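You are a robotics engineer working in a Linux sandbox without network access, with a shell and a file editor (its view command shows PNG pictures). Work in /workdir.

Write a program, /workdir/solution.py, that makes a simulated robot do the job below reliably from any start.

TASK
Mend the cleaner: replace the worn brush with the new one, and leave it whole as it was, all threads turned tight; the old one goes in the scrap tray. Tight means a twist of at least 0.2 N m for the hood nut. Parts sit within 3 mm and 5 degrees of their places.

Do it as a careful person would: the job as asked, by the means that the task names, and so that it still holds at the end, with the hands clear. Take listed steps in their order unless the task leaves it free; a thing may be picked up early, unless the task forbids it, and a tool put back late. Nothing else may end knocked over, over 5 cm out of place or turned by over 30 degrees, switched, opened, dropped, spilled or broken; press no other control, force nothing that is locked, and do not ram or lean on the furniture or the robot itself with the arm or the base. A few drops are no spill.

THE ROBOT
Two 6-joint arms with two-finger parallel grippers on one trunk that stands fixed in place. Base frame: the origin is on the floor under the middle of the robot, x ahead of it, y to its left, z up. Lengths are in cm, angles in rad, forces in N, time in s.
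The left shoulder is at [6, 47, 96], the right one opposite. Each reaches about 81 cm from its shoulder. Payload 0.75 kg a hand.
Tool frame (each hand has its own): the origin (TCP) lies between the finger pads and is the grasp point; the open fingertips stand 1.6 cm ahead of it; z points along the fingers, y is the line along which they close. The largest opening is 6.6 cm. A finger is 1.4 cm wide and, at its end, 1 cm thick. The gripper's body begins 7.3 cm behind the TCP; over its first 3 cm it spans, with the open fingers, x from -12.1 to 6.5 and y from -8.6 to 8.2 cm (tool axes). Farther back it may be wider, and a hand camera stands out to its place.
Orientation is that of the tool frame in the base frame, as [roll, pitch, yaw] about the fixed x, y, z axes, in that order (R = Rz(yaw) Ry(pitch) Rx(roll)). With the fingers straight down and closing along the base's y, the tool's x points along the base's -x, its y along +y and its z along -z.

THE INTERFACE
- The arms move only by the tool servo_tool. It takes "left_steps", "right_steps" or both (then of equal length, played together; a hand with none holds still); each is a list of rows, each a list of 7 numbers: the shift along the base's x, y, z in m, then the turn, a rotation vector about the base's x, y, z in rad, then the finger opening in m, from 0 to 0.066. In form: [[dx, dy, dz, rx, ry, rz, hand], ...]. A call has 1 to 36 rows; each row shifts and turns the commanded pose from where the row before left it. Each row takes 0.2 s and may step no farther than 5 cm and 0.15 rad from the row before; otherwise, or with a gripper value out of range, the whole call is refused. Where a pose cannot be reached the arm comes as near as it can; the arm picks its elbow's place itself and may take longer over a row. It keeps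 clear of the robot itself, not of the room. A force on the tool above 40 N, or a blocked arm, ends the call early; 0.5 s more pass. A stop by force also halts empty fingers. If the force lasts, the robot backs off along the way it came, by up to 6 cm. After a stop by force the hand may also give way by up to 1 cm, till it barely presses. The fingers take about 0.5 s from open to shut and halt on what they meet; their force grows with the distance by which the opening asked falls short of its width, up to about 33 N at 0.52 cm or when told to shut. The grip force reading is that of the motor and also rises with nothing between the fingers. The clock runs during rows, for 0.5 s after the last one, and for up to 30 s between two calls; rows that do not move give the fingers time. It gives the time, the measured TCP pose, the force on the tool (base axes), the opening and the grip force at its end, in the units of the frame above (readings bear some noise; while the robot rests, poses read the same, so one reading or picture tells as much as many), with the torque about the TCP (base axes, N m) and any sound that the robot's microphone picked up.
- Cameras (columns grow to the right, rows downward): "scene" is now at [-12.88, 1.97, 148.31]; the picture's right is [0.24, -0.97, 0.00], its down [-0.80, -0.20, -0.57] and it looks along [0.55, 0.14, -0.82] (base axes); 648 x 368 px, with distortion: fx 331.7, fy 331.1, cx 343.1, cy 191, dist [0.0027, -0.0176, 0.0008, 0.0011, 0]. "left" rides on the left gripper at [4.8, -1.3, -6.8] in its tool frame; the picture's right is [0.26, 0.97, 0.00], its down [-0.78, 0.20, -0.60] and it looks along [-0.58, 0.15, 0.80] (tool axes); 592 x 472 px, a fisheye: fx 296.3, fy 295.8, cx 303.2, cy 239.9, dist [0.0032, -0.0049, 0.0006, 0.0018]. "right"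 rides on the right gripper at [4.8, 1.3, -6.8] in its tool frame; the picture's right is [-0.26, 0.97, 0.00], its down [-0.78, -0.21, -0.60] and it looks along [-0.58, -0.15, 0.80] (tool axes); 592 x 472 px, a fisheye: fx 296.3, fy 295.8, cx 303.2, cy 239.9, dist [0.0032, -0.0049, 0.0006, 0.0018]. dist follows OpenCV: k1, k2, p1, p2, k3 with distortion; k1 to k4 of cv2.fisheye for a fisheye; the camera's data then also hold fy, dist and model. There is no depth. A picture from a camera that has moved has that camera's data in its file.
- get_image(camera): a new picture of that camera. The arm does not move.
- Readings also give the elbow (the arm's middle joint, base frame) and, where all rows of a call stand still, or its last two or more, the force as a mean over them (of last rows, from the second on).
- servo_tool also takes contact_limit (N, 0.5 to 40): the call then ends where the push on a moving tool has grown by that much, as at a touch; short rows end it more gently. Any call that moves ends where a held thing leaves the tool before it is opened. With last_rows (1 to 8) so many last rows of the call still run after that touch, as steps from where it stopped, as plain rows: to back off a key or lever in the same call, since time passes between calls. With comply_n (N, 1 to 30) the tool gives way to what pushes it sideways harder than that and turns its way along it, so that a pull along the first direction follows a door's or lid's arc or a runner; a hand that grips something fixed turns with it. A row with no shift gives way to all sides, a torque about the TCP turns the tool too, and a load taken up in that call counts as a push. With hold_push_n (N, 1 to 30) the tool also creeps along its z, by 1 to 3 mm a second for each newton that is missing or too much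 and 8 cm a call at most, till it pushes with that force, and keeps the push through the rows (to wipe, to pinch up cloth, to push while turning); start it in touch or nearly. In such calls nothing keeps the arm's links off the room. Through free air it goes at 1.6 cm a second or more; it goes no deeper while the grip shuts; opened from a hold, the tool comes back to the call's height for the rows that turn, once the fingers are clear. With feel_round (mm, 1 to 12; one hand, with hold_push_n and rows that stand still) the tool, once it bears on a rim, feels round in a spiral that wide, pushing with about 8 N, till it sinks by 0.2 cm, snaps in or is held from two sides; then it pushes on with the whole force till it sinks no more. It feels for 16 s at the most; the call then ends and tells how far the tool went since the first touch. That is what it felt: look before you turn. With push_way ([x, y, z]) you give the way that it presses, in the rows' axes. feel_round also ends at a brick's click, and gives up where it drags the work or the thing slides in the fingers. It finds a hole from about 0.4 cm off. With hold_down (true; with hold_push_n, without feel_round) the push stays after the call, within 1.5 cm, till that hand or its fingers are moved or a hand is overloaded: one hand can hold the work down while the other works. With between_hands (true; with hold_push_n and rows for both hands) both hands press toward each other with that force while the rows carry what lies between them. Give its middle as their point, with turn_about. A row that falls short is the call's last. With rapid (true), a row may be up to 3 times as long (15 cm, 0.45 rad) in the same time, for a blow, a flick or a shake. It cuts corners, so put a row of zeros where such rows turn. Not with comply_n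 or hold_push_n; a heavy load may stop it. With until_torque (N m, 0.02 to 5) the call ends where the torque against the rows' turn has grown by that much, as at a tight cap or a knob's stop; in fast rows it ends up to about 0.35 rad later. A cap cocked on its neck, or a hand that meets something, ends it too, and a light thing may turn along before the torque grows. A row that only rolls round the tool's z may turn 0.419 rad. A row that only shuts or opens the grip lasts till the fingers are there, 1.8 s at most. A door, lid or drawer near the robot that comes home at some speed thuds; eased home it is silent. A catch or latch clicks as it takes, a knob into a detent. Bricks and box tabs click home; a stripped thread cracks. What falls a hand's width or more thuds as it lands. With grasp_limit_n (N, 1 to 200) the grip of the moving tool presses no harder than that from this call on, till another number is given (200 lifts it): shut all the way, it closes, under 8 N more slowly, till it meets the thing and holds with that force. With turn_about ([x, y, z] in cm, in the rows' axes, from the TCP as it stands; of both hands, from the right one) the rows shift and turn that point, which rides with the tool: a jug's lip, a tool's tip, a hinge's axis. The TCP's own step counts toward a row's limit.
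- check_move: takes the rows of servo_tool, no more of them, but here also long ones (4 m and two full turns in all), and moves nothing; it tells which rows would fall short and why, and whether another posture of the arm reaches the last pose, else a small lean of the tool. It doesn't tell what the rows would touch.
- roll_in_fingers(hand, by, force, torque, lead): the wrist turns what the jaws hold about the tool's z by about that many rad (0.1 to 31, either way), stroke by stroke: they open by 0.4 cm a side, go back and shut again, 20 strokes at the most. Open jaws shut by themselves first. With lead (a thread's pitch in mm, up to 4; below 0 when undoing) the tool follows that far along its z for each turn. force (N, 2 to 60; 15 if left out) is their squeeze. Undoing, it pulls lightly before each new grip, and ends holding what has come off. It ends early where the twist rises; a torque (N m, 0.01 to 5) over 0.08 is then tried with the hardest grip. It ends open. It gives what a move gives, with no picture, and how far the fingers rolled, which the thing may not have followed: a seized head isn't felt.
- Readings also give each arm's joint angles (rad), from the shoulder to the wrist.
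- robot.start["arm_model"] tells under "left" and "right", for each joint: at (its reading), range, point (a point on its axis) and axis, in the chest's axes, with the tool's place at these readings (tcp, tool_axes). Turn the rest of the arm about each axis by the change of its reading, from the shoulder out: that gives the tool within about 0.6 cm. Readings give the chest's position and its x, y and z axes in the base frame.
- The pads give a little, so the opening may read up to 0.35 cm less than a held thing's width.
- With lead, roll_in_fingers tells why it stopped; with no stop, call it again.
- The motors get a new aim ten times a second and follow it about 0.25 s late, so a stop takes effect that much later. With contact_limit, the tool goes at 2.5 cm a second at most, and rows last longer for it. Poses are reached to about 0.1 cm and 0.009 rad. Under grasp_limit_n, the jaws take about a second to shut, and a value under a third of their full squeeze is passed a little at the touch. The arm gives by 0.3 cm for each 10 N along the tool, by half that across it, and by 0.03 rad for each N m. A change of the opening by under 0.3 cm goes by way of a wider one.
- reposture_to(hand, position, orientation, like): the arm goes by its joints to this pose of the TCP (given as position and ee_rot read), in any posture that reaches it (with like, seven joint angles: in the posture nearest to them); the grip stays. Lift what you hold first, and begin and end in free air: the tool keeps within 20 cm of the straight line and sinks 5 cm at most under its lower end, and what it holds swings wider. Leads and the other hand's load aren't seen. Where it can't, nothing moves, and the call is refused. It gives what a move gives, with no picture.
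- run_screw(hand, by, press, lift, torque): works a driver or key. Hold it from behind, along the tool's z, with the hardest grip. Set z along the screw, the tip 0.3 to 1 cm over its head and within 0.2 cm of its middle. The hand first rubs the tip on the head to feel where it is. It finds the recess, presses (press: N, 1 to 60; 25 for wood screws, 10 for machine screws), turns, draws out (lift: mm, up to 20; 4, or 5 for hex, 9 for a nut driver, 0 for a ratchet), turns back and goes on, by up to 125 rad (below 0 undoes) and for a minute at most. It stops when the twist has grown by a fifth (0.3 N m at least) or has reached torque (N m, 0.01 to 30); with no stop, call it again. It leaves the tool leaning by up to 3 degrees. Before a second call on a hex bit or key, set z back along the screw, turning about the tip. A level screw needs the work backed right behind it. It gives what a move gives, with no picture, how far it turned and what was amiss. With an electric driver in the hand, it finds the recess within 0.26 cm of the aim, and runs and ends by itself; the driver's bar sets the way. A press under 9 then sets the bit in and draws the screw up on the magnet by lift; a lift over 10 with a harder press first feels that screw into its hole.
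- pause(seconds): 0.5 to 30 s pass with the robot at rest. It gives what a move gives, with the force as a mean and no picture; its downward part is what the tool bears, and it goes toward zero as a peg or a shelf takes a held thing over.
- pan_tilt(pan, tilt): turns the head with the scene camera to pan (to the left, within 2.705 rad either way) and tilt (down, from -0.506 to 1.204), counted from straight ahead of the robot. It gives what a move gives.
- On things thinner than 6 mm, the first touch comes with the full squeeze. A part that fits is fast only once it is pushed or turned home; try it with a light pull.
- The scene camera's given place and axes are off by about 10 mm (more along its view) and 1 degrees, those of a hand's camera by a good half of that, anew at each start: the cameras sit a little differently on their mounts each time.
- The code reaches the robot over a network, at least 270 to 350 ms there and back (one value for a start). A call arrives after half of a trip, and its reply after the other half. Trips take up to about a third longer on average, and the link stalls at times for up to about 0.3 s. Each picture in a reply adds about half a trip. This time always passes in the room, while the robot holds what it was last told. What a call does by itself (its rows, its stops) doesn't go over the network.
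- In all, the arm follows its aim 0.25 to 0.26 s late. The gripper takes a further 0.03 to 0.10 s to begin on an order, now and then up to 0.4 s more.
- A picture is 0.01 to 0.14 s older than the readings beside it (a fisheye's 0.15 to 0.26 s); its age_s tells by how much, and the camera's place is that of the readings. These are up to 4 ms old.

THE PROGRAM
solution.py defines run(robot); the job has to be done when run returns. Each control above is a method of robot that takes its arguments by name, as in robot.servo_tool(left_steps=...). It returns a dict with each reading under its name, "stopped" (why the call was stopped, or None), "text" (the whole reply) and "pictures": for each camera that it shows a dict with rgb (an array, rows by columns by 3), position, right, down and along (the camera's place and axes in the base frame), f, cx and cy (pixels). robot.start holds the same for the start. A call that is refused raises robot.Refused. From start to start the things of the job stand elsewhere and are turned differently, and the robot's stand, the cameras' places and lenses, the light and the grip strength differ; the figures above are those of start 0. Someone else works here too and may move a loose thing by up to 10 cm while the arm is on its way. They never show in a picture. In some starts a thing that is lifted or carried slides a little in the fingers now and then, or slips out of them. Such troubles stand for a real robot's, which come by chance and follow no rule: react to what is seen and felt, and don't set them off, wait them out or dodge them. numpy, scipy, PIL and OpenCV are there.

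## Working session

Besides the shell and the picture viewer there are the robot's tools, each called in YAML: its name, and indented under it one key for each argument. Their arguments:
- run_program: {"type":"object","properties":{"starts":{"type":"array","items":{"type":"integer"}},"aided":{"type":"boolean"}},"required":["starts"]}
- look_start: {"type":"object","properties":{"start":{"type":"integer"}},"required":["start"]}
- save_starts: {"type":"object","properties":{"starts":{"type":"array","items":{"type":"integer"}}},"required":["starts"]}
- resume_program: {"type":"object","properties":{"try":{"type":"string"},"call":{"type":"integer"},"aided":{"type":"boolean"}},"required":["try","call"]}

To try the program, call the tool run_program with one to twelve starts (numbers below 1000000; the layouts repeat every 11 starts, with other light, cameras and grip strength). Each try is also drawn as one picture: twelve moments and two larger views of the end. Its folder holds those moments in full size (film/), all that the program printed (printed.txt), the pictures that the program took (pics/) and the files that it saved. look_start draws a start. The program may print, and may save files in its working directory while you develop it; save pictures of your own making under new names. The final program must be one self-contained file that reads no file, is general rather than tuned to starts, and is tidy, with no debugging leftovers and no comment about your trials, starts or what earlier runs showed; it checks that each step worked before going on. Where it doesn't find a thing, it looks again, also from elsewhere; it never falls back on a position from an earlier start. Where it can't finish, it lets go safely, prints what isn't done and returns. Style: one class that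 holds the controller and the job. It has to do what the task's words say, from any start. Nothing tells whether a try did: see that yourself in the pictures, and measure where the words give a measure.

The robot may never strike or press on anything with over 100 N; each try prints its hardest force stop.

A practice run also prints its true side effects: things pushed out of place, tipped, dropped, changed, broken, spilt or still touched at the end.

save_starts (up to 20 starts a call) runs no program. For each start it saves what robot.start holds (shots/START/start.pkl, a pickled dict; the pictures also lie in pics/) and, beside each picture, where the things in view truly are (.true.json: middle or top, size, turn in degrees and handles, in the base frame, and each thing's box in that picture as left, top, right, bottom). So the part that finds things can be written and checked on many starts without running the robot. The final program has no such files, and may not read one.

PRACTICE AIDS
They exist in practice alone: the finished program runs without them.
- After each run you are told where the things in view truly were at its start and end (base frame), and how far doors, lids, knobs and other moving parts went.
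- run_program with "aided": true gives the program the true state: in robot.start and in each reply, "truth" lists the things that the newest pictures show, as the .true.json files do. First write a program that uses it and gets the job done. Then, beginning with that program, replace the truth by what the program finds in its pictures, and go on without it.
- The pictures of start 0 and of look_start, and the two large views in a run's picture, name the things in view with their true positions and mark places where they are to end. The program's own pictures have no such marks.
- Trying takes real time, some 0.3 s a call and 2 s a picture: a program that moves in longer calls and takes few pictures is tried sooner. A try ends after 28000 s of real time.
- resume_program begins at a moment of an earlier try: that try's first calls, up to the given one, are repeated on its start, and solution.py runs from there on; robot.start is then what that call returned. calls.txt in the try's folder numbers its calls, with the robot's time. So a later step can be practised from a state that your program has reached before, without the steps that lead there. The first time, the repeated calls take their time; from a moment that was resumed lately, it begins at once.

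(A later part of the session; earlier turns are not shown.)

```bash
cd /workdir; grep -n "scenario\|SCEN\|MISHAP" runs/055_start8/log.txt; awk '/== scenario/{f=1} f' runs/055_start8/log.txt | grep -vE "search|try |solar" | sed 's/dq \[[^]]*\]//; s/  */ /g; s/\[ /[/g' | cut -c1-210 | head -120
```

```text
319:[ 233  548.6] == scenario -0.9
436:[ 243  609.2] MISHAP Trying again: stopped in row 6 (left hand): the held thing left the tool; the commanded pose is now the measured one.
443:[ 247  621.6] MISHAP Trying again: the hood left the fingers.
617:[ 264  732.5] MISHAP Trying again: stopped in row 6 (left hand): the held thing left the tool; the commanded pose is now the measured one.
624:[ 268  744.9] MISHAP Trying again: the hood left the fingers.
796:[ 286  854.1] SCEN FAIL -0.9 stopped in row 6 (left hand): the held thing left the tool; the commanded pose is now the measured one
803:[ 290  866.2] MISHAP Trying again: the hood left the fingers.
[233 548.6] == scenario -0.9
[233 548.6] > pick hood
[233 548.6] > find hood
[234 548.6] TRUE fitted brush [(1.63, 0.07, 6.7, 0.0, 0)]
[234 548.6] look m=0.03 hand [0.33 -0.88 16.65 179.91 3.65] corr [0. 0. 0.] 0.0deg
[234 548.6] spot guard True bench m=0.94 [18.19 8.91 -0.06 0.09 0.03]
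[234 548.6] spot nut False bench m=0.00 [14.98 2.78 0.02 -0. 0.04]
[234 548.6] spot nut True bench m=0.50 [-16.98 3.91 -0.01 -0. 0.02]
[234 548.6] spot brush True bench m=0.88 [-11.32 8.5 0.03 -0.03 0.07]
[234 548.6] spot tray True bench m=0.59 [-8.05 -9.53 -0.06 64.41 0.26]
[234 548.6] spot hood True astray m=0.85 [-0.09 0.77 5.8 -0.15 26.98]
[235 572.0] move 3 [-0.12 -0.51 19.45 -179.97 4.92] err [-0.04 -0.07 0.04] F [14.3 -11.7 2.6] gap 6.62
[236 572.0] look m=0.50 hand [-0.14 -0.59 19.5 179.98 5.07] corr [0.01 -0.02 0.01] 0.1deg
[236 572.0] spot hood True astray m=0.88 [-0.11 0.72 5.8 -0.17 27.01]
[237 578.1] move 17 [-0.93 -3.03 19.29 -9.91 24.36] err [-0.14 0.03 -0.52] F [10. -10.5 0. ] gap 6.62
[238 581.8] move 10 [-0.91 -3.08 14.64 -9.73 22.42] err [-0.03 0.03 0.43] F [-12.8 12.8 -2.6] gap 6.62
[239 581.8] look m=0.50 hand [-0.96 -3.09 15.09 -9.4 22.6 ] corr [-0.02 -0.03 0.01] 0.1deg
[239 581.8] spot hood True astray m=0.83 [-0.07 0.71 5.88 -0.12 26.85]
[240 602.5] move 10 [-0.8 -2.83 14.2 -9.58 21.43] err [-0.02 0.08 -0.08] F [7.9 -8.8 1. ] gap 6.63
[241 605.9] move 9 [-0.79 -1.28 10.94 -9.44 19.92] err [-0.08 -0.01 0.11] F [5.6 -6.5 0.1] gap 6.62
[242 607.3] fingers 0 (10,) 6.14 8.7 [-0.83 -1.27 11.06 -9.24 20.02]
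[243 607.3] !! servo_tool stopped in row 6 (left hand): the held thing left the tool; the commanded pose is now the measured one []
[243 607.3] TRUE brush hood [(-0.0, -0.71, 8.7, 0.0, 26)]
[243 609.2] push 11 [-0.81 -1.3 23.7 -9.57 22.68] err [0.03 0.01 -10.16] F [-4.2 4.5 2.4] gap 4.99
[243 609.2] MISHAP Trying again: stopped in row 6 (left hand): the held thing left the tool; the commanded pose is now the measured one.
[244 612.6] push 9 [-0.76 -1.32 23.73 -9.66 22.76] err [-0.08 0.08 -0.97] F [4.5 -4. 0.9] gap 0.02
[245 615.0] > park hood
[246 615.0] spot tray True bench m=0.80 [-7.92 -9.16 -0.09 64.78 0.34]
[246 615.0] spot brush True bench m=0.88 [-11.46 8.49 0.02 -0.07 0.09]
[246 615.0] > put_down
[247 621.6] move 18 [1.7 9.93 24.03 -179.95 22.31] err [0.09 0.06 0.08] F [3.5 -1. -1.1] gap 0.02
[247 621.6] MISHAP Trying again: the hood left the fingers.
[249 624.0] fingers 1.62 () 1.61 0.0 [1.88 10.04 24.38 179.71 21.89]
[249 624.0] > pick hood
[250 625.2] fingers 6.800000000000001 () 6.61 0.0 [1.88 10.02 24.38 179.71 21.87]
[250 625.2] > find hood
[251 625.2] look m=0.21 hand [1.88 10.02 24.38 179.71 21.87] corr [0. 0. 0.] 0.0deg
[251 625.2] spot guard True bench m=0.97 [18.11 8.7 -0.01 0.06 0.06]
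[251 625.2] spot nut True bench m=0.88 [15.01 2.63 0.01 -0. 0.04]
[251 625.2] spot nut True bench m=0.84 [-17.1 3.71 -0.01 0. 0.04]
[251 625.2] spot brush True bench m=0.96 [-11.4 8.34 0. -0.03 0.09]
[251 625.2] spot tray True bench m=0.55 [-7.98 -9.59 -0.12 66.37 0.37]
[251 625.2] spot hood False None m=0.00 [1.11 10.07 18.85 179.78 0.2 ]
[251 625.2] > scene_view
[252 647.0] move 9 [20. 9. 22. 180. 0.] err [0.06 0.08 0.18] F [-13.1 3. -6.1] gap 6.61
[253 647.0] fitc m=0.34 [-52.77 37.17 74.54]
[253 647.0] spot guard True bench m=0.96 [18.18 9.07 -0.01 0.1 0.06]
[253 647.0] spot nut True bench m=0.73 [14.91 2.96 0.01 0. 0.03]
[253 647.0] spot nut True bench m=0.86 [-17.25 3.96 -0.01 0.01 0.04]
[253 647.0] spot brush True bench m=0.88 [-11.47 8.48 -0. -0.08 0.11]
[253 647.0] spot tray True bench m=0.83 [-7.88 -9.15 -0.15 65.36 0.45]
[253 647.0] spot hood False None m=0.00 [1.11 10.07 18.85 179.78 0.2 ]
[254 670.2] move 8 [3.99 2.01 20.6 160.24 0.82] err [-0.07 -0.1 -0.1 ] F [9.7 -6.5 1.7] gap 6.61
[255 670.2] look m=0.08 hand [3.91 1.9 20.5 160.25 1.08] corr [0. 0. 0.] 0.0deg
[255 670.2] spot guard True bench m=0.87 [18.15 8.77 -0.07 0.2 0.09]
[255 670.2] spot nut True bench m=0.87 [15.01 2.67 -0.01 0.01 0.04]
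[255 670.2] spot nut True bench m=0.50 [-17.25 3.96 -0.01 0.01 0.04]
[255 670.2] spot brush True bench m=0.50 [-11.47 8.48 -0. -0.08 0.11]
[255 670.2] spot tray False bench m=0.00 [-7.88 -9.15 -0.15 65.36 0.45]
[255 670.2] spot hood True astray m=0.80 [0.06 0.68 5.99 -0.3 27.24]
[256 691.4] move 7 [0.08 -0.6 19.7 -179.97 5.46] err [0.1 0.09 0.15] F [-11.4 9.2 -4.4] gap 6.61
[257 691.4] look m=0.66 hand [0.18 -0.48 19.8 180. 5.18] corr [-0. 0.03 -0.05] 0.1deg
[257 691.4] spot hood True astray m=0.91 [0.1 0.74 5.79 -0.05 27.15]
[258 698.0] move 17 [-0.7 -3.02 19.29 -9.86 24.28] err [-0.01 -0.1 -0.12] F [12.8 -12.8 2.8] gap 6.61
[259 701.6] move 10 [-0.68 -3.08 14.61 -9.67 22.32] err [-0.14 0.08 -0.16] F [1.7 -0.4 -1.3] gap 6.61
[260 701.6] look m=0.50 hand [-0.84 -3.01 14.46 -9.6 22.39] corr [-0.01 -0.02 0.01] 0.1deg
[260 701.6] spot hood True astray m=0.81 [0.09 0.7 5.85 0.02 26.68]
[261 701.6] TRUE brush hood [(0.07, -0.78, 8.7, 0.0, 26)]
[261 725.8] move 10 [-0.65 -2.83 14.16 -9.36 21.41] err [-0.08 -0.07 0.21] F [2. -3.2 2. ] gap 6.6
[262 725.8] TRUE brush hood [(0.14, -0.71, 8.7, 0.0, 26)]
[262 729.4] move 9 [-0.63 -1.28 10.92 -9.23 19.89] err [-0.01 0.03 -0.13] F [0.4 -1.4 -0.6] gap 6.61
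[263 729.4] TRUE brush hood [(0.07, -0.78, 8.7, 0.0, 26)]
[263 730.6] fingers 0 (10,) 6.3 7.8 [-0.64 -1.29 10.79 -9.14 19.94]
[264 730.6] !! servo_tool stopped in row 6 (left hand): the held thing left the tool; the commanded pose is now the measured one []
[264 730.6] TRUE brush hood [(0.28, -0.71, 8.7, 0.0, 26)]
[264 732.5] push 11 [-0.62 -1.36 23.44 -9.5 22.61] err [0.02 -0.14 -9.83] F [-0.4 0.4 3.7] gap 5.07
[264 732.5] MISHAP Trying again: stopped in row 6 (left hand): the held thing left the tool; the commanded pose is now the measured one.
[265 735.9] push 9 [-0.58 -1.56 23.47 -9.06 22.81] err [-0.1 0.21 -1.2 ] F [10. -10.2 2.4] gap 0.01
[266 738.3] > park hood
[267 738.3] spot tray True bench m=0.76 [-7.84 -9.13 -0.17 65.39 0.53]
[267 738.3] spot brush True bench m=0.88 [-11.46 8.47 -0. -0.12 0.13]
[267 738.3] > put_down
[268 744.9] move 18 [1.65 9.93 23.76 -179.96 22.19] err [0.05 0.13 0.09] F [-8.7 4.1 -3.9] gap 0.01
[268 744.9] MISHAP Trying again: the hood left the fingers.
[270 747.3] fingers 1.61 () 1.6 0.0 [1.83 10.01 23.81 -179.93 21.77]
[270 747.3] > pick hood
[271 748.7] fingers 6.800000000000001 () 6.52 0.1 [1.9 10.04 23.78 -179.92 21.56]
[271 748.7] > find hood
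[272 748.7] look m=0.29 hand [1.9 10.04 23.78 -179.92 21.56] corr [0. 0. 0.] 0.0deg
[272 748.7] spot guard True bench m=0.97 [18.13 8.83 -0.04 0.36 0.07]
[272 748.7] spot nut True bench m=0.92 [15.06 2.75 -0.03 0.01 0.04]
[272 748.7] spot nut True bench m=0.85 [-17.02 3.69 -0.01 0.01 0.05]
[272 748.7] spot brush True bench m=0.95 [-11.34 8.31 -0.03 -0.14 0.11]
[272 748.7] spot tray True bench m=0.65 [-8.08 -9.42 -0.24 64.87 0.51]
[272 748.7] spot hood False None m=0.00 [1.08 10.13 18.83 -179.96 0.33]
[272 748.7] > scene_view
[273 771.3] move 9 [20. 9. 22. 180. 0.] err [0.11 -0.03 -0.16] F [14.6 -4. 3.1] gap 6.52
[274 771.3] fitc m=0.34 [-52.63 36.95 74.26]
[274 771.3] spot guard True bench m=0.96 [18.21 9.06 -0.05 0.16 0.12]
[274 771.3] spot nut True bench m=0.71 [15. 2.91 -0.03 0.01 0.04]
[274 771.3] spot nut True bench m=0.86 [-17.22 3.97 -0.02 0.02 0.05]
[274 771.3] spot brush True bench m=0.88 [-11.45 8.46 -0.03 -0.17 0.14]
[274 771.3] spot tray True bench m=0.83 [-7.82 -9.19 -0.26 65.05 0.58]
[274 771.3] spot hood False None m=0.00 [1.08 10.13 18.83 -179.96 0.33]
[275 794.0] move 8 [3.99 2.01 20.6 160.44 0.82] err [0.01 0.02 0.26] F [5.8 -4.4 1. ] gap 6.52
[276 794.0] look m=0.10 hand [3.99 2.03 20.86 160.56 1.06] corr [0. 0. 0.] 0.0deg
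[276 794.0] spot guard True bench m=0.91 [18.16 8.93 -0.09 0.49 0.11]
[276 794.0] spot nut True bench m=0.89 [15.05 2.8 -0.04 0.02 0.03]
[276 794.0] spot nut True bench m=0.50 [-17.22 3.97 -0.02 0.02 0.05]
[276 794.0] spot brush True bench m=0.50 [-11.45 8.46 -0.03 -0.17 0.14]
[276 794.0] spot tray False bench m=0.00 [-7.82 -9.19 -0.26 65.05 0.58]
[276 794.0] spot hood True astray m=0.71 [0.09 0.9 6.32 -0.6 28.53]
[277 811.9] move 7 [0.22 -0.44 20.34 -179.96 5.62] err [0.12 0.01 0.03] F [0.7 -0.8 -0.7] gap 6.52
[278 811.9] look m=0.50 hand [0.34 -0.39 20.31 -179.95 5.71] corr [0.01 0.04 -0.06] 0.2deg
[278 811.9] spot hood True astray m=0.88 [0.35 0.79 5.9 -0.08 27.78]
[279 818.7] move 19 [-0.51 -3.07 19.9 -13.77 29.62] err [-0.06 0.02 -0.62] F [17.1 -18.5 1.2] gap 6.52
[280 822.4] move 10 [-0.49 -3.13 14.66 -13.39 27.43] err [0.03 0.08 -0.01] F [1.2 0. -1.2] gap 6.52
[281 822.4] look m=0.50 hand [-0.53 -3.08 14.65 -12.96 27.56] corr [-0.06 -0.04 0. ] 0.2deg
[281 822.4] spot hood True astray m=0.84 [0.33 0.71 5.77 0.11 26.66]
[282 844.1] move 9 [-0.5 -2.87 14.04 -12.49 26.79] err [0.04 0.2 -0.28] F [5.7 -7.2 -0.2] gap 6.58
```

```bash
cd /workdir; awk '/== scenario/{f=1} f' runs/055_start10/log.txt | grep -vE "search|try |solar" | sed 's/dq \[[^]]*\]//; s/  */ /g; s/\[ /[/g' | cut -c1-210 | head -150
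```

```text
[229 545.5] == scenario -0.9
[229 545.5] > pick hood
[229 545.5] > find hood
[230 545.5] look m=0.02 hand [0.12 -0.76 16.37 180. 8.68] corr [0. 0. 0.] 0.0deg
[230 545.5] spot guard True bench m=0.79 [-15.97 12.68 0.07 0.47 0.07]
[230 545.5] spot nut True bench m=0.50 [12.11 13.93 0.02 -0. 0.04]
[230 545.5] spot nut True bench m=0.90 [25.04 13.74 -0.01 15.01 0.05]
[230 545.5] spot brush True bench m=0.50 [16.84 15.88 0.01 -0. 0.02]
[230 545.5] spot tray True bench m=0.50 [-14.59 1.48 -0.06 -26.61 0.15]
[230 545.5] spot hood False None m=0.00 [-0. -1.26 7.89 -0.47 4.44]
[230 545.5] > scene_view
[231 568.0] move 10 [19.91 9.14 21.99 -179.74 8.03] err [0.04 -0.1 0.01] F [10. -1.3 2.4] gap 6.6
[232 568.0] fitc m=0.34 [-57.55 38.8 74.31]
[232 568.0] spot guard True bench m=0.97 [-16.34 13.14 0.08 0.24 0.13]
[232 568.0] spot nut True bench m=0.87 [12.09 14.04 0.02 0. 0.04]
[232 568.0] spot nut True bench m=0.81 [25.05 13.76 -0.02 15.01 0.06]
[232 568.0] spot brush True bench m=0.89 [16.8 15.9 0.01 0. 0.02]
[232 568.0] spot tray True bench m=0.96 [-14.58 1.48 -0.07 -26.73 0.18]
[232 568.0] spot hood False None m=0.00 [-0. -1.26 7.89 -0.47 4.44]
[233 586.4] move 8 [3.96 2.09 20.6 159.74 5.24] err [-0.01 -0.08 -0.16] F [13.9 -7.9 3.4] gap 6.6
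[234 586.4] look m=0.31 hand [3.95 2.01 20.44 159.55 5.3 ] corr [0. 0. 0.] 0.0deg
[234 586.4] spot guard True bench m=0.50 [-16.34 13.14 0.08 0.24 0.13]
[234 586.4] spot nut True bench m=0.96 [12.07 13.91 0.03 -0.01 0.02]
[234 586.4] spot nut True bench m=0.50 [25.05 13.76 -0.02 15.01 0.06]
[234 586.4] spot brush True bench m=0.95 [16.84 15.79 0.01 0.02 0.02]
[234 586.4] spot tray True bench m=0.50 [-14.58 1.48 -0.07 -26.73 0.18]
[234 586.4] spot hood True astray m=0.88 [-0.07 0.62 5.79 -0.08 26.75]
[235 597.2] move 7 [-0.13 -0.58 19.45 -179.87 8.56] err [0.05 -0.03 -0.16] F [14.4 -9.5 2.5] gap 6.6
[236 597.2] look m=0.67 hand [-0.07 -0.57 19.26 -179.98 8.39] corr [0.01 0.04 -0.03] 0.1deg
[236 597.2] spot hood True astray m=0.89 [-0.03 0.7 6.12 -0.14 27.17]
[237 602.7] move 12 [-0.66 -3.05 22.59 151.85 48.58] err [-0.16 0.06 -0.32] F [7.3 -7.8 0.2] gap 6.6
[238 606.2] move 9 [-0.62 -3.12 14.65 153.85 45.37] err [0.08 -0.07 0.28] F [0.4 -0.4 -1. ] gap 6.6
[239 606.2] look m=0.50 hand [-0.54 -3.2 14.93 154.23 45.38] corr [0. 0. 0.] 0.0deg
[239 606.2] spot hood True astray m=0.79 [0. 0.69 6.01 -0.16 26.47]
[240 625.5] move 8 [-0.63 -2.83 14.03 154.65 45.33] err [0.07 0.02 0.25] F [-9. 10.3 -0.6] gap 6.6
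[241 628.8] move 8 [-0.62 -1.48 11.25 155.57 44.31] err [-0.04 -0.02 -0.04] F [6.1 -5.5 -1. ] gap 6.6
[242 628.8] TRUE bearing bridge [(0.0, -0.0, 9.7, -1.0, 0)]
[242 628.8] TRUE brush hood [(0.14, -0.57, 8.8, -2.0, 24)]
[242 630.2] fingers 0 (10,) 6.03 9.2 [-0.7 -1.48 11.17 155.55 44.32]
[243 630.2] !! servo_tool stopped in row 6 (left hand): the held thing left the tool; the commanded pose is now the measured one []
[243 630.2] TRUE bearing bridge [(0.07, -0.07, 9.7, 0.0, 0)]
[243 630.2] TRUE brush hood [(0.42, -0.71, 8.7, 0.0, 26)]
[243 630.2] TRUE worn brush [(-1.77, 0.07, 6.7, 0.0, 0)]
[243 632.3] push 15 [-0.66 -1.45 29.73 153.55 47.79] err [-0. -0.11 -15.12] F [1.9 -1. 3.3] gap 4.6
[243 632.3] MISHAP Trying again: the hood left the fingers.
[245 634.9] fingers 4.2 () 4.19 0.1 [-0.62 -1.48 14.27 155.64 44.41]
[246 638.2] push 8 [-0.63 -1.41 21.89 155.16 45.04] err [0. 0.24 -1.21] F [2.5 -2.1 -0.6] gap 4.19
[246 638.2] > pick hood
[247 639.5] fingers 6.800000000000001 () 6.59 0.0 [-0.63 -1.23 20.68 154.34 45.18]
[247 639.5] > find hood
[248 639.5] look m=0.23 hand [-0.63 -1.23 20.68 154.34 45.18] corr [0. 0. 0.] 0.0deg
[248 639.5] spot guard True bench m=0.50 [-16.34 13.14 0.08 0.24 0.13]
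[248 639.5] spot nut True bench m=0.92 [12.3 13.88 0.02 -0.01 0.02]
[248 639.5] spot nut True bench m=0.90 [25.42 13.74 -0.03 15.02 0.06]
[248 639.5] spot brush True bench m=0.87 [17.14 15.8 -0.01 0.03 0.05]
[248 639.5] spot tray True bench m=0.50 [-14.58 1.48 -0.07 -26.73 0.18]
[248 639.5] spot hood True astray m=0.70 [2.93 0.3 8.72 89.87 89.07]
[249 658.4] push 3 [-0.63 -1.23 22.09 154.3 45.24] err [0.16 0.3 -1.28] F [-7.5 7.7 -2.6] gap 6.59
[250 662.6] move 12 [2.94 3.35 18.55 -180. 0. ] err [0.12 0.16 -1.01] F [-5.7 2.3 -3. ] gap 6.59
[251 662.6] look m=0.19 hand [3.06 3.51 17.54 179.65 0.92] corr [0. 0. 0.] 0.0deg
[251 662.6] spot hood True astray m=0.85 [0.34 0.6 5.8 -0.07 26.78]
[252 681.6] move 4 [0.28 -0.59 19.46 -179.85 8.86] err [0.07 0.07 -0.02] F [9.3 -4.8 3.5] gap 6.59
[253 681.6] look m=0.67 hand [0.33 -0.52 19.42 -179.87 8.92] corr [-0.01 0.01 -0.01] 0.0deg
[253 681.6] spot hood True astray m=0.81 [0.34 0.76 5.91 -0.17 27.46]
[254 704.0] move 18 [-0.61 -3.02 19.88 -14.56 32.65] err [-0.08 0.1 -0.59] F [-0.9 0.9 -2.1] gap 6.59
[255 707.8] move 10 [-0.58 -3.08 14.61 -14.13 30.32] err [-0.04 -0.06 -0.34] F [7.8 -7.3 1.9] gap 6.59
[256 707.8] TRUE fitted brush [(1.77, 0.07, 6.7, 0.0, 0)]
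[256 707.8] TRUE brush hood [(0.42, -0.71, 8.6, 0.0, 26)]
[256 707.8] look m=0.50 hand [-0.63 -3.14 14.27 -14.27 30.65] corr [-0. -0. -0.] 0.1deg
[256 707.8] spot hood True astray m=0.90 [0.26 0.7 5.85 -0.3 26.67]
[257 707.8] TRUE brush hood [(0.35, -0.78, 8.7, 0.0, 26)]
[257 712.9] move 10 [-0.65 -2.83 14.06 -13.71 29.59] err [0.16 -0.23 0.26] F [15.2 -13.3 6.3] gap 6.59
[258 712.9] TRUE brush hood [(0.35, -0.78, 8.7, 0.0, 25)]
[258 716.6] move 9 [-0.65 -2.83 14.06 -13.71 29.59] err [0.06 -0.11 0.28] F [8.9 -6.8 2.7] gap 6.58
[259 716.6] TRUE fitted brush [(1.77, -0.07, 6.7, -1.0, 0)]
[259 716.6] TRUE brush hood [(0.42, -0.99, 9.1, 1.0, 4)]
[260 720.1] TRUE fitted brush [(1.77, -0.07, 6.7, -2.0, 0)]
[260 720.1] TRUE brush hood [(0.42, -0.99, 9.0, 0.0, 12)]
[260 723.0] move 9 [-0.63 -1.27 10.86 -13.41 27.84] err [0.2 -1.66 3.33] F [8.8 -6.1 1.7] gap 6.59
[260 723.0] MISHAP Trying again: the arm fell short of its place.
[261 723.0] TRUE bearing bridge [(0.07, -0.07, 9.7, 0.0, 1)]
[261 723.0] TRUE brush hood [(0.42, -0.99, 8.9, 0.0, 15)]
[262 724.3] TRUE brush hood [(0.49, -0.92, 8.9, 0.0, 15)]
[262 725.4] fingers 6.6 () 6.59 0.1 [-0.49 -3.08 14.27 -14.05 30.55]
[263 725.4] TRUE fitted brush [(1.77, 0.07, 6.7, -3.0, 0)]
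[263 725.4] TRUE bearing bridge [(0.07, -0.07, 9.7, 0.0, 0)]
[263 725.4] TRUE brush hood [(0.42, -0.71, 8.7, 0.0, 26)]
[263 728.3] push 6 [-0.5 -3.04 18.96 -14.04 31.32] err [-0.05 -0.06 0.11] F [-5.7 5.6 -2.2] gap 6.59
[263 728.3] > pick hood
[263 728.3] > find hood
[264 733.6] move 18 [0.22 -0.5 19.47 -179.86 8.58] err [-0.01 -0.04 0.24] F [-8.2 4. -1.9] gap 6.59
[265 733.6] look m=0.60 hand [0.2 -0.51 19.68 -179.51 7.39] corr [-0.01 0.03 -0.03] 0.1deg
[265 733.6] spot hood True astray m=0.81 [0.27 0.75 5.94 -0.15 27.46]
[266 757.3] move 20 [-0.75 -3.03 20.62 -18.58 37.77] err [-0.17 0.09 -0.63] F [8. -7.9 0.4] gap 6.59
[267 761.2] move 10 [-0.72 -3.1 14.58 -17.81 35.18] err [0.04 -0.03 -0.5 ] F [1.1 -1.4 -0.2] gap 6.59
[268 761.2] look m=0.50 hand [-0.68 -3.12 14.08 -17.63 35.17] corr [0. 0. 0.] 0.0deg
[268 761.2] spot hood True astray m=0.88 [0.43 0.72 5.85 -0.27 26.59]
[269 766.2] move 9 [-0.57 -2.8 14. -17.21 34.72] err [-0.01 -0.21 0.46] F [-5.3 3.8 1.3] gap 6.59
[270 769.8] move 9 [-0.57 -2.8 14. -17.21 34.72] err [0.06 -0.15 0. ] F [15.5 -15.4 3.2] gap 6.59
[271 769.8] TRUE fitted brush [(1.77, -0.07, 6.7, -3.0, 0)]
[271 769.8] TRUE bearing bridge [(0.07, -0.07, 9.7, 0.0, 1)]
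[271 769.8] TRUE brush hood [(0.42, -0.99, 9.2, 1.0, 3)]
[272 773.5] TRUE fitted brush [(1.77, -0.07, 6.7, -5.0, 0)]
[272 773.5] TRUE bearing bridge [(0.07, -0.07, 9.7, 0.0, 0)]
[272 773.5] TRUE brush hood [(0.49, -1.06, 9.0, 0.0, 9)]
[272 776.3] move 9 [-0.55 -1.25 10.81 -16.7 33.23] err [0.1 -1.58 3.06] F [-6.7 5.6 0.4] gap 6.59
[272 776.3] MISHAP Trying again: the arm fell short of its place.
[274 777.6] TRUE brush hood [(0.49, -1.06, 9.0, 0.0, 10)]
[274 778.7] fingers 6.6 () 6.59 0.4 [-0.48 -2.9 13.92 -18.4 35.03]
[275 778.7] TRUE fitted brush [(1.77, 0.07, 6.7, -6.0, 0)]
[275 778.7] TRUE brush hood [(0.42, -0.71, 8.7, 0.0, 26)]
[275 781.6] push 6 [-0.49 -2.84 19.81 -18.48 35.91] err [0.02 0.09 -0.16] F [8.9 -7.5 1.2] gap 6.59
[275 781.6] > pick hood
[275 781.6] > find hood
[276 787.2] move 19 [0.38 -0.47 19.46 -179.86 8.6 ] err [-0.09 0.04 -0.15] F [1.6 -0.4 -0.7] gap 6.59
[277 787.2] look m=0.67 hand [0.37 -0.41 19.31 -179.56 7.25] corr [0.08 0.01 0. ] 0.1deg
[277 787.2] spot hood True astray m=0.78 [0.41 0.76 5.85 -0.22 27.51]
[278 808.5] move 18 [-0.55 -3.03 19.9 -14.69 32.8 ] err [0.03 0.13 -0.7 ] F [7.2 -7. -0.1] gap 6.59
[279 812.2] move 10 [-0.52 -3.08 14.56 -14.24 30.44] err [0. -0.08 -0.19] F [10.8 -10.9 1.8] gap 6.59
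[280 812.2] look m=0.50 hand [-0.52 -3.17 14.37 -13.91 30.44] corr [-0. -0.01 0. ] 0.3deg
[280 812.2] spot hood True astray m=0.89 [0.51 0.66 5.94 -0.12 26.61]
[281 812.2] TRUE brush hood [(0.49, -0.78, 8.7, 0.0, 22)]
[281 817.2] move 10 [-0.42 -2.86 14.16 -13.54 29.98] err [-0.09 -0.01 0.18] F [16.8 -15.6 3.2] gap 6.59
[282 817.2] TRUE fitted brush [(1.77, -0.07, 6.7, -6.0, 0)]
[282 817.2] TRUE brush hood [(0.49, -1.06, 9.1, 0.0, 6)]
[283 820.7] TRUE brush hood [(0.49, -0.92, 8.8, 0.0, 18)]
[283 823.6] move 9 [-0.4 -1.3 10.95 -13.24 28.19] err [-0.02 -1.77 3.28] F [17.3 -15.8 2.1] gap 6.59
[283 823.6] MISHAP Trying again: the arm fell short of its place.
[284 823.6] TRUE brush hood [(0.49, -0.92, 8.8, 0.0, 19)]
[285 825.0] TRUE brush hood [(0.42, -0.85, 8.8, 0.0, 19)]
[285 826.0] fingers 6.6 () 6.59 0.1 [-0.42 -3.11 14.29 -13.81 30.58]
[286 826.0] TRUE fitted brush [(1.77, 0.07, 6.7, -7.0, 0)]
[286 826.0] TRUE brush hood [(0.42, -0.71, 8.7, 0.0, 26)]
[286 829.0] push 6 [-0.43 -3.06 18.97 -13.79 31.5 ] err [0.04 0.04 -0.25] F [15.4 -13.3 1.7] gap 6.59
[286 829.0] > pick hood
[286 829.0] > find hood
[287 834.3] move 18 [0.45 -0.52 19.58 -179.85 8.91] err [-0.1 0.07 -0.24] F [-7.9 4.3 -4.3] gap 6.59
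[288 834.3] look m=0.67 hand [0.32 -0.46 19.36 -179.66 7.51] corr [-0.03 -0.02 0.02] 0.1deg
[288 834.3] spot hood True astray m=0.76 [0.44 0.75 5.87 -0.14 27.38]
[289 853.4] move 18 [-0.53 -3.04 19.91 -14.53 32.94] err [0.04 -0.02 -0.67] F [15.6 -14.1 0.6] gap 6.59
[290 857.1] move 10 [-0.5 -3.09 14.61 -14.09 30.59] err [-0.04 -0.05 0.04] F [9.3 -7.9 1.2] gap 6.59
[291 857.1] look m=0.50 hand [-0.6 -3.18 14.63 -14.05 30.75] corr [-0.06 -0.04 -0.02] 0.2deg
[291 857.1] spot hood True astray m=0.89 [0.4 0.64 6.02 -0.08 26.67]
[292 862.1] move 10 [-0.52 -2.89 14.26 -13.52 29.96] err [-0.09 -0.07 0.21] F [-11.7 10. -1.7] gap 6.59
[293 865.6] move 9 [-0.5 -1.32 11.02 -13.22 28.14] err [0.04 -0.07 0.45] F [-14.3 12.2 0.1] gap 6.59
[294 869.0] move 8 [-0.5 -1.32 11.02 -13.22 28.14] err [0.09 -0.04 0.16] F [-2.6 2.1 -0.3] gap 6.59
[295 869.0] TRUE fitted brush [(1.77, 0.07, 6.7, -8.0, 0)]
[295 869.0] TRUE brush hood [(0.42, -0.71, 8.8, -1.0, 23)]
[295 870.7] fingers 0 (10,) 5.95 8.1 [-0.54 -1.46 11.53 -12.75 28.08]
[296 870.7] TRUE brush hood [(0.78, -1.06, 22.6, -5.0, 15)]
```

```bash
cd /workdir; for d in runs/*/; do f=$d/printed.txt; [ -f $f ] || continue; if ! grep -q "DROP\|== scenario" $d/log.txt 2>/dev/null; then n=$(grep -c "Trying\|Stopped" $f); if [ $n -gt 0 ]; then echo "$d: $(grep 'Trying\|Stopped' $f | cut -c1-70 | sed 's/Trying again: //' | tr '\n' '|' | cut -c1-260)"; fi; fi; done | tail -70; ls runs | wc -l
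```

```text
runs/027_start122/: Stopped: the hand has no room at the hood. Not done: take off the hood|
runs/027_start125/: Stopped: the hand has no room at the bridge. Not done: fit the bridge;|
runs/027_start129/: Stopped: the hand has no room at the worn brush. Not done: put the wor|
runs/028_start124/: Stopped: the bridge wasn't found. Not done: fit the bridge; fit the ho|
runs/029_start126/: Stopped: the hand has no room to put the bridge down. Not done: take o|
runs/029_start137/: Stopped: the hand has no room to put the bridge down. Not done: take o|
runs/041_start167/: Stopped: the hand has no room at the brush. Not done: fit the brush; f|
runs/041_start168/: Stopped: the worn brush wasn't found. Not done: put the worn brush in |
runs/042_start301/: the hand didn't get to its place.|
runs/042_start303/: the guard left the fingers.|the guard left the fingers.|
runs/042_start307/: the nut has moved.|
runs/042_start310/: the guard left the fingers.|the worn brush left the fingers.|
runs/044_start178/:     print(f"{mishap}.")|
runs/045_start178/: 'left_joint angles'.|'left_joint angles'.|'left_joint angles'.|'left_joint angles'.|
runs/046_start114/: the hood left the fingers.|the fingers missed the hood.|the fingers missed the hood.|the fingers missed the hood.|Stopped: the fingers missed the hood. Not done: take off the hood; tak|
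runs/046_start122/: the bridge left the fingers.|
runs/046_start124/: the bridge has moved.|
runs/046_start125/: the worn brush left the fingers.|the brush left the fingers.|
runs/046_start129/: the hood left the fingers.|the hood wasn't found.|the hood wasn't found.|the hood wasn't found.|Stopped: the hood wasn't found. Not done: fit the hood; fit the guard;|
runs/046_start132/: the worn brush left the fingers.|
runs/046_start140/: the brush left the fingers.|the brush has moved.|the guard left the fingers.|the hand has no room at the guard.|the hand has no room at the guard.|the hand has no room at the guard.|Stopped: the hand has no room at the guard. Not done: fit the guard; s|
runs/046_start168/: the worn brush left the fingers.|the nut has moved.|
216
```

```bash
cd /workdir; awk '/== scenario/{f=1} f' runs/055_start5/log.txt | grep -vE "search|try |solar|spot (nut|guard|brush|tray)" | sed 's/dq \[[^]]*\]//; s/  */ /g; s/\[ /[/g' | cut -c1-210 | head -70; sed -n '/^\[ 296/,$p' runs/055_start10/log.txt | grep -vE "search|try |solar" | sed 's/dq \[[^]]*\]//; s/  */ /g; s/\[ /[/g' | cut -c1-210 | head -30
```

```text
[232 550.8] == scenario -0.9
[232 550.8] > pick hood
[232 550.8] > find hood
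[233 550.8] look m=0.06 hand [0.4 -1.04 16.67 -179.82 8.07] corr [0. 0. 0.] 0.0deg
[233 550.8] spot hood True astray m=0.89 [0.18 0.58 6. 0.11 26.8 ]
[234 571.1] move 4 [0.14 -0.61 19.65 -179.9 8.94] err [-0.04 -0.03 -0.02] F [14.1 -11.2 2.1] gap 6.61
[235 571.1] look m=0.80 hand [0.07 -0.66 19.63 -179.65 9.2 ] corr [-0.02 -0.02 0.01] 0.1deg
[235 571.1] spot hood True astray m=0.88 [0.15 0.72 5.97 0.05 27.14]
[236 578.4] move 21 [-0.92 -2.96 21.55 -21.99 42.48] err [-0.08 -0.24 0.19] F [8.5 -8.4 2.1] gap 6.61
[237 582.1] move 10 [-0.89 -3.04 14.57 -20.84 39.36] err [-0.05 0.22 -0.23] F [3.5 -3.7 -2. ] gap 6.61
[238 582.1] TRUE fitted brush [(1.7, 0.14, 6.7, 1.0, 0)]
[238 582.1] look m=0.50 hand [-0.96 -2.83 14.33 -21.27 38.92] corr [-0.02 -0.01 -0.01] 0.1deg
[238 582.1] spot hood True astray m=0.90 [0.08 0.61 6.06 0. 26.18]
[239 586.6] move 9 [-0.93 -2.82 14.17 -19.87 38.63] err [0.05 0.08 -0.16] F [8.7 -9.7 -0.4] gap 6.62
[240 586.6] TRUE fitted brush [(1.7, 0.14, 6.7, 0.0, 0)]
[240 590.1] move 9 [-0.93 -1.29 10.99 -19.3 37.18] err [-0.07 -0.05 0.06] F [7. -7.3 -1.5] gap 6.62
[241 590.1] TRUE brush hood [(0.07, -0.64, 8.7, -1.0, 26)]
[241 591.5] fingers 0 (10,) 6.25 9.2 [-1.09 -1.4 11.16 -18.88 37.34]
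[242 591.5] TRUE bearing bridge [(-0.0, -0.0, 9.7, 0.0, 0)]
[242 591.5] TRUE brush hood [(0.28, -1.13, 25.2, -12.0, 12)]
[242 596.0] push 14 [-1.03 -1.35 28.08 -20.02 41.07] err [0.01 0.07 0.16] F [-10.6 13. -7.1] gap 5.74
[243 596.0] look m=0.50 hand [-1.02 -1.28 28.24 -20.21 41.01] corr [0. 0. 0.] 0.0deg held m=0.23 [-2.66 0. 4.68] [-62.6 -0.92 168.58] at [-0.03 -1.67 22.96 -20.06 0.36]
[243 596.0] > park hood
[244 596.0] > put_down
[245 596.0] TRUE brush hood [(0.28, -1.13, 25.6, -13.0, 12)]
[245 601.1] push 3 [-1.01 -1.28 28.97 -20.25 41.31] err [0.03 0.01 -0.34] F [8.5 -10.3 0.8] gap 5.74
[246 601.1] TRUE brush hood [(0.14, 9.62, 25.8, 7.0, 12)]
[246 604.5] move 8 [-1.04 9.05 28.91 0.06 40.75] err [-0.05 -0.01 -0.02] F [1.6 -3. -1.3] gap 5.74
[247 604.5] TRUE brush hood [(0.42, 9.62, 5.6, 8.0, 13)]
[247 608.4] move 11 [-1.04 9.05 8.78 0.06 40.75] err [0.19 0.02 -0.19] F [2. -0.9 -3.9] gap 5.74
[248 608.4] look m=0.91 hand [-0.73 9.09 8.56 0.41 40.68] corr [0.13 0.02 -0.03] 0.2deg held m=0.28 [-2.66 0. 4.68] [-62.6 -0.92 168.58] at [0.31 9.06 3.27 0.46 0.15]
[249 608.4] TRUE brush hood [(0.35, 9.12, 3.0, 5.0, 0)]
[249 613.4] push 9 [-1.04 9.05 4.88 0.06 40.75] err [0.16 -0.08 0.58] F [4.2 -6.1 3. ] gap 5.43
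[251 614.6] TRUE brush hood [(0.35, 9.12, 3.0, 4.0, 0)]
[251 615.9] fingers 6.800000000000001 () 6.6 0.1 [-0.88 8.97 5.46 0.35 41.03]
[252 620.2] push 13 [-0.88 8.97 21.11 0.35 41.03] err [-0.14 -0.02 0.04] F [5.8 -7. -0.6] gap 6.6
[253 620.2] look m=0.86 hand [-1.02 8.98 21.06 0.27 40.96] corr [-0. 0.03 -0.09] 0.1deg
[253 620.2] spot hood True bench m=0.98 [0.39 9.15 0.03 4.49 0.01]
[253 620.2] MISHAP Trying again: the hood didn't look right in the fingers.
[255 623.7] fingers 6.6 () 6.6 0.1 [-1.04 8.99 21.04 0.29 40.85]
[255 623.7] > pick hood
[255 623.7] > find hood
[256 629.5] move 20 [0.39 9.15 16.2 180. 0. ] err [0.05 0.02 0.02] F [10.2 -7.1 1. ] gap 6.6
[257 629.5] look m=0.85 hand [0.44 9.16 16.25 179.97 0.49] corr [-0. -0.01 0.03] 0.1deg
[257 629.5] spot hood True bench m=0.97 [0.34 9.14 -0. 4.5 0.03]
[258 633.6] move 5 [0.92 9.19 16.6 -175.51 11.46] err [0.08 0.15 -0.11] F [8. -4.4 0.2] gap 6.6
[259 636.5] move 6 [0.92 9.19 8.87 -175.51 11.46] err [0.07 0.07 0.07] F [2. -1. -1.9] gap 6.6
[260 636.5] look m=0.79 hand [1.01 9.29 8.95 -175.47 11.18] corr [0.02 0.03 0.01] 0.1deg
[260 636.5] spot hood True bench m=0.88 [0.35 9.15 -0.02 4.42 0.09]
[261 640.0] move 3 [0.93 9.2 8.25 -175.6 11.46] err [-0.11 -0.19 0.43] F [4.6 -2.7 -0.6] gap 6.6
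[262 642.2] move 3 [0.93 9.2 8.25 -175.6 11.46] err [-0.11 0.01 0.02] F [5.9 -3.8 0.3] gap 6.6
[263 644.7] move 4 [0.93 9.2 5.56 -175.6 11.46] err [0.05 -0.14 0.22] F [4.5 -3. -2.6] gap 6.6
[264 647.0] move 3 [0.93 9.2 5.56 -175.6 11.46] err [0.04 -0.04 0.03] F [1.6 -1.8 -2.2] gap 6.6
[265 647.0] TRUE brush hood [(0.35, 9.12, 3.1, 4.0, 0)]
[265 649.0] fingers 0 (10,) 5.19 9.9 [1.01 9.13 5.64 -175.6 11.27]
[266 649.0] TRUE brush hood [(0.49, 8.98, 19.5, 4.0, 0)]
[266 653.5] push 13 [1.01 9.13 22.09 -175.6 11.27] err [0.09 -0.07 -0.03] F [7.5 -3.8 -0.1] gap 5.19
[267 653.5] look m=0.87 hand [1.12 9.02 22.09 -175.45 11.03] corr [0.01 -0.04 0.03] 0.3deg held m=0.88 [-0.48 0.02 5.63] [-0.03 -11.38 0.12] at [0.53 8.93 16.47 4.54 0.65]
[267 653.5] > park hood
[268 653.5] > put_down
[269 653.5] TRUE brush hood [(0.14, 9.05, 19.4, 0.0, 1)]
[269 658.4] move 3 [0.64 8.99 22.07 -179.88 11.38] err [0.14 0.03 -0.12] F [7.6 -3.6 0.1] gap 5.19
[270 658.4] TRUE brush hood [(-0.0, 9.05, 6.6, 0.0, 0)]
[270 661.6] move 8 [0.64 8.99 9.12 -179.89 11.38] err [-0.04 0.05 0.13] F [1.4 -1.4 -2.2] gap 5.19
[271 661.6] TRUE brush hood [(-0.0, 9.05, 6.7, 0.0, 0)]
[271 661.6] look m=0.72 hand [0.63 9.06 9.2 180. 11.2 ] corr [0.03 0.03 -0.05] 0.1deg held m=0.89 [-0.48 0.02 5.62] [-0.08 -11.35 0.01] at [0.01 9.08 3.59 -0.02 0.16]
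[272 661.6] TRUE brush hood [(0.07, 8.98, 3.1, 0.0, 0)]
[272 666.1] push 9 [0.64 8.99 5.21 -180. 11.35] err [0.08 -0.08 0.32] F [1.4 0.3 2.1] gap 5.19
[273 666.1] TRUE brush hood [(0.0, 8.91, 3.1, 0.0, 0)]
[274 667.4] TRUE brush hood [(0.07, 8.98, 3.0, 0.0, 0)]
[296 870.7] TRUE brush hood [(0.78, -1.06, 22.6, -5.0, 15)]
[296 874.9] push 12 [-0.52 -1.42 25.88 -13.17 31.86] err [0.05 -0.04 -0.46] F [10.5 -9.2 2.1] gap 5.91
[297 874.9] look m=0.50 hand [-0.45 -1.45 25.36 -13.17 31.77] corr [0.01 0.02 -0.05] 0.1deg held m=0.26 [-2.15 0. 5.26] [-47.2 -1.15 173.56] at [0.36 -1.99 19.76 -14.74 2.79]
[297 874.9] > park hood
[298 874.9] TRUE brush hood [(0.78, -1.06, 22.7, -5.0, 15)]
[298 874.9] TRUE worn brush [(-1.7, -0.0, 6.7, 0.0, 0)]
[298 874.9] spot tray True bench m=0.96 [-14.57 1.47 -0.08 -26.65 0.21]
[298 874.9] spot brush True bench m=0.90 [16.84 15.88 -0.01 0.03 0.05]
[298 874.9] > put_down
[299 874.9] TRUE brush hood [(0.78, -1.06, 23.2, -6.0, 15)]
[299 880.2] push 3 [-0.45 -1.44 26.58 -13.17 32.26] err [0.01 0.1 -0.6 ] F [-4.1 2.8 -5.7] gap 5.91
[300 880.2] !! servo_tool stopped in row 18 (left hand): the held thing left the tool; the commanded pose is now the measured one []
[300 880.2] TRUE brush hood [(12.66, 10.39, 4.1, 122.0, 172)]
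[300 880.2] TRUE hood nut [(24.89, 13.72, 0.7, 161.0, 0), (12.16, 13.86, 0.8, 65.0, 8)]
[300 884.6] move 24 [1.81 9.93 26.35 -179.93 30.44] err [-0.48 -6.85 -2.37] F [-15.7 9.3 -4.3] gap 4.82
[300 884.6] SCEN FAIL -0.9 stopped in row 18 (left hand): the held thing left the tool; the commanded pose is now the measured one
[300 884.6] == withdraw
[301 884.6] TRUE brush hood [(10.96, 9.83, 3.9, 123.0, 152)]
[301 884.6] TRUE hood nut [(24.89, 13.72, 0.7, 161.0, 0), (11.81, 13.79, 1.0, 70.0, 26)]
[301 884.6] spot tray True bench m=0.96 [-14.57 1.46 -0.09 -26.59 0.24]
[301 884.6] spot brush True bench m=0.90 [16.89 15.89 -0.01 0.05 0.05]
[301 884.6] > put_down
[302 884.6] TRUE brush hood [(11.03, 10.04, 3.8, 126.0, 159)]
[302 884.6] TRUE hood nut [(24.89, 13.72, 0.7, 161.0, 0), (12.02, 13.86, 0.9, 66.0, 21)]
[302 891.3] move 17 [-0.81 9.07 26.35 0.07 30.44] err [0.1 -0.14 -0.73] F [-3.1 3.6 -1.9] gap 0.03
[302 891.3] MISHAP Trying again: the hood left the fingers.
[304 893.8] fingers 1.6300000000000001 () 1.64 0.0 [-0.73 8.87 25.34 -0.43 29.5 ]
[304 893.8] == withdraw
```

```bash
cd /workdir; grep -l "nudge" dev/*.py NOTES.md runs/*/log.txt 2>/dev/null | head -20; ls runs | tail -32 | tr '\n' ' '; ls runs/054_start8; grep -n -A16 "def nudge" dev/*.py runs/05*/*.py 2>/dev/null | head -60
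```

```text
043_start185 043_start186 044_start178 045_start178 046_start110 046_start114 046_start122 046_start124 046_start125 046_start129 046_start132 046_start139 046_start140 046_start168 046_start171 046_start310 047_start129 048_start8 049_start8 050_start8 051_start8 052_start8 053_start19 053_start30 053_start41 054_start10 054_start3 054_start5 054_start8 055_start10 055_start5 055_start8 calls.txt
ck00_0.pkl
ck01_21.pkl
ck02_99.pkl
ck03_180.pkl
film
film.png
log.txt
ov
pics
printed.txt
solution.py
```

```bash
cd /workdir; grep -n "MISHAP" runs/046_start114/log.txt | head; awk '/MISHAP/{c++} c<2' runs/046_start114/log.txt | tail -60 | grep -vE "search|try |solar|spot (nut|guard|brush|tray)" | sed 's/dq \[[^]]*\]//; s/  */ /g; s/\[ /[/g' | cut -c1-200 | tail -45; grep "TRUE brush hood" runs/046_start114/log.txt | tail -5;  grep "TRUE brush hood" runs/046_start129/log.txt | tail -3
```

```text
271:[ 212  526.5] MISHAP Trying again: the hood left the fingers.
367:[ 226  605.3] MISHAP Trying again: the fingers missed the hood.
460:[ 239  674.4] MISHAP Trying again: the fingers missed the hood.
564:[ 252  741.8] MISHAP Trying again: the fingers missed the hood.
[218 546.5] spot hood True astray m=0.81 [0.01 0.77 5.73 -0.26 26.95]
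[219 570.6] move 13 [-1.42 -2.86 22.7 150.65 49.08] err [-0.11 -0.07 0.58] F [-0.7 0.5 -1. ] gap 6.6
[220 573.8] move 7 [-1.4 -2.94 14.51 152.03 46.75] err [-0.06 0.01 0.16] F [1.2 -2.3 -1.8] gap 6.6
[221 573.8] TRUE worn brush [(-1.77, 0.07, 6.7, 1.0, 0)]
[221 573.8] look m=0.36 hand [-1.46 -2.93 14.66 152.37 46.78] corr [0. 0. 0.] 0.0deg
[221 573.8] spot hood True astray m=0.79 [0.06 0.71 5.89 -0.41 26.4 ]
[222 597.1] move 6 [-1.3 -2.75 14.14 152.69 46.33] err [0.01 0.03 0.22] F [-1.4 1.3 -0.4] gap 6.6
[223 600.0] move 6 [-1.18 -1.85 11.59 153.23 45.86] err [-0.08 -0.07 0.28] F [5.2 -6.9 0.2] gap 6.6
[224 602.6] move 5 [-1.18 -1.85 11.59 153.23 45.86] err [0.02 0.03 0.1 ] F [5. -7.2 -1. ] gap 6.6
[225 602.6] TRUE brush hood [(-0.14, -0.85, 8.8, 0.0, 25)]
[225 604.3] fingers 0 (10,) 5.85 8.6 [-1.19 -1.8 11.88 153.56 45.75]
[226 605.3] fingers 0 (10,) 5.85 7.8 [-1.19 -1.82 11.94 153.66 45.75]
[ 241  675.6]    TRUE brush hood [(-0.14, -0.71, 8.7, 0.0, 26)]
[ 252  740.8]      TRUE brush hood [(-0.14, -0.71, 8.7, 0.0, 25)]
[ 254  743.0]    TRUE brush hood [(-0.14, -0.71, 8.7, 0.0, 26)]
[ 263  790.5]      TRUE brush hood [(-0.14, -0.71, 8.7, 0.0, 25)]
[ 266  794.4]    TRUE brush hood [(-0.14, -0.71, 8.7, 0.0, 26)]
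[ 193  473.1]      TRUE brush hood [(-0.0, -0.0, 7.3, 0.0, 0)]
[ 213  518.8]      TRUE brush hood [(-0.0, -0.0, 7.4, 0.0, 0)]
[ 323  775.4]      TRUE brush hood [(1.2, 9.69, 3.1, 0.0, 0)]
```

```bash
cd /workdir; sed -n '/^\[ 20[5-9]/,/^\[ 213/p' runs/046_start114/log.txt | grep -vE "search|try |solar|spot (nut|guard|brush|tray)" | sed 's/dq \[[^]]*\]//; s/  */ /g; s/\[ /[/g' | cut -c1-200 | head -30; for r in 048_start8 049_start8 050_start8 051_start8 052_start8 053_start19 053_start30 053_start41 054_start10 054_start5; do echo "== $r"; cut -c1-120 runs/$r/printed.txt | head -12; done
```

```text
[205 509.5] fingers 6.800000000000001 () 6.56 0.1 [20.29 5.04 15.8 -179.99 4.76]
[206 513.0] move 9 [0.35 0.03 16.2 -180. 1.34] err [-0. 0.04 -0.89] F [19.8 -15.6 -0.4] gap 6.56
[207 515.4] move 3 [0.35 0. 13.2 -180. 0. ] err [0.08 0.15 -0.42] F [15.9 -13.1 -0.5] gap 6.56
[208 515.4] look m=0.84 hand [0.34 0.12 12.73 179.85 0.56] corr [-0.09 -0.02 -0.05] 0.2deg
[209 518.8] move 4 [0.42 -0.08 9.87 179.93 0.03] err [-0.07 0.15 -0.24] F [3.9 -3.8 -3.2] gap 6.56
[210 521.1] move 3 [0.42 -0.08 9.87 179.93 0.03] err [0.07 0.01 0.17] F [10.4 -8.7 0.1] gap 6.56
[211 521.1] TRUE brush hood [(-0.0, -0.14, 7.4, 0.0, 0)]
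[211 523.1] fingers 0 (10,) 5.2 9.9 [0.48 -0.1 10.16 -179.9 0.05]
[212 523.1] !! servo_tool stopped in row 13 (left hand): the held thing left the tool; the commanded pose is now the measured one []
[212 523.1] TRUE fitted brush [(1.63, 0.07, 6.7, 0.0, 0)]
[212 523.1] TRUE bearing bridge [(-0.07, -0.07, 9.7, 0.0, 0)]
[212 526.5] push 9 [0.48 -0.09 20.5 -179.76 5.12] err [-0.16 0.01 -0.1 ] F [14.2 -11.7 2.1] gap 3.19
[212 526.5] MISHAP Trying again: the hood left the fingers.
[214 528.9] fingers 3.04 () 2.99 0.0 [0.33 -0.07 20.67 -179.93 5.12]
[214 528.9] > pick hood
[215 530.1] fingers 6.800000000000001 () 6.6 0.0 [0.33 -0.07 20.67 -179.93 5.12]
[215 530.1] > find hood
[216 530.1] look m=0.09 hand [0.33 -0.07 20.67 -179.93 5.12] corr [0. 0. 0.] 0.0deg
[216 530.1] spot hood True astray m=0.86 [-0.05 0.74 5.74 -0.3 26.98]
[217 546.5] move 3 [-0.1 -0.54 19.43 -179.97 5.22] err [0.05 0.02 -0.37] F [7. -5.8 -1.6] gap 6.6
[218 546.5] look m=0.50 hand [-0.04 -0.49 19.05 -179.73 4.62] corr [0. 0.02 -0.01] 0.1deg
[218 546.5] spot hood True astray m=0.81 [0.01 0.77 5.73 -0.26 26.95]
[219 570.6] move 13 [-1.42 -2.86 22.7 150.65 49.08] err [-0.11 -0.07 0.58] F [-0.7 0.5 -1. ] gap 6.6
[220 573.8] move 7 [-1.4 -2.94 14.51 152.03 46.75] err [-0.06 0.01 0.16] F [1.2 -2.3 -1.8] gap 6.6
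[221 573.8] TRUE worn brush [(-1.77, 0.07, 6.7, 1.0, 0)]
[221 573.8] look m=0.36 hand [-1.46 -2.93 14.66 152.37 46.78] corr [0. 0. 0.] 0.0deg
[221 573.8] spot hood True astray m=0.79 [0.06 0.71 5.89 -0.41 26.4 ]
[222 597.1] move 6 [-1.3 -2.75 14.14 152.69 46.33] err [0.01 0.03 0.22] F [-1.4 1.3 -0.4] gap 6.6
[223 600.0] move 6 [-1.18 -1.85 11.59 153.23 45.86] err [-0.08 -0.07 0.28] F [5.2 -6.9 0.2] gap 6.6
[224 602.6] move 5 [-1.18 -1.85 11.59 153.23 45.86] err [0.02 0.03 0.1 ] F [5. -7.2 -1. ] gap 6.6
== 048_start8
FAILED at step 4 TypeError("'NoneType' object is not subscriptable")
calls 227 t 549.2 real 456 cpu 77
== 049_start8
slide 1.0 [ 1.08 10.46  2.6  90.71 89.03]
calls 245 t 598.6 real 522 cpu 87
== 050_start8
slide (1.0, 1.0, 1.2) [  1.09  18.54   2.65 -90.09  89.55]
slide (1.3, 1.3, 1.2) [  1.06  18.47   2.68 -89.91  89.31]
slide (0.7, 0.7, 1.2) [  1.08  18.46   2.69 -89.97  89.2 ]
slide (1.0, 1.0, 1.0) [  1.11  18.39   2.67 -90.02  89.61]
calls 303 t 818.2 real 774 cpu 181
== 051_start8
FAILED at step 4 RuntimeError('the arm fell short of its place')
calls 240 t 551.4 real 3 cpu 1
== 052_start8
slide [1.0, 1.0, 1.2] [ 1.1  12.27  2.61 90.06 89.76]
slide [1.6, 2.0, 1.2] [ 1.07 12.17  2.71 90.3  89.8 ]
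calls 294 t 646.1 real 694 cpu 58
== 053_start19
slide [1.2, 1.0, 1.25] [ 1.09 12.86  2.7  89.9  89.83]
slide [1.6, 0.7, 1.25] [ 1.09 12.84  2.72 89.86 89.24]
slide [1.2, 1.4, 1.25] [ 1.   13.89  2.86 90.04 89.99]
calls 314 t 706.3 real 778 cpu 59
== 053_start30
slide [1.2, 1.4, 1.25] [ 1.07 12.98  2.72 90.06 89.17]
FAILED at step 4 RuntimeError('stopped in row 4 (left hand): the force on the tool passed its limit at 40 N (the reading
calls 271 t 627.3 real 688 cpu 55
== 053_start41
slide [1.2, 1.0, 1.25] [ 1.06 12.93  2.68 88.61 89.27]
slide [1.6, 0.7, 1.25] [ 1.1  12.91  2.75 88.65 88.79]
slide [1.2, 1.4, 1.25] [ 1.04 12.33  0.03 -1.15  0.15]
calls 321 t 747.3 real 808 cpu 71
== 054_start10
Trying again: the guard left the fingers.
Trying again: the hand has no room at the hood.
Trying again: the fingers missed the hood.
Trying again: the fingers missed the hood.
Trying again: the fingers missed the hood.
scen FAIL -0.9 the fingers missed the hood
calls 466 t 1753.4 real 2112 cpu 746
== 054_start5
Trying again: the fingers missed the hood.
Trying again: the fingers missed the hood.
Trying again: the fingers missed the hood.
Trying again: the fingers missed the hood.
scen FAIL -0.9 the fingers missed the hood
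calls 337 t 965.1 real 1246 cpu 255
```

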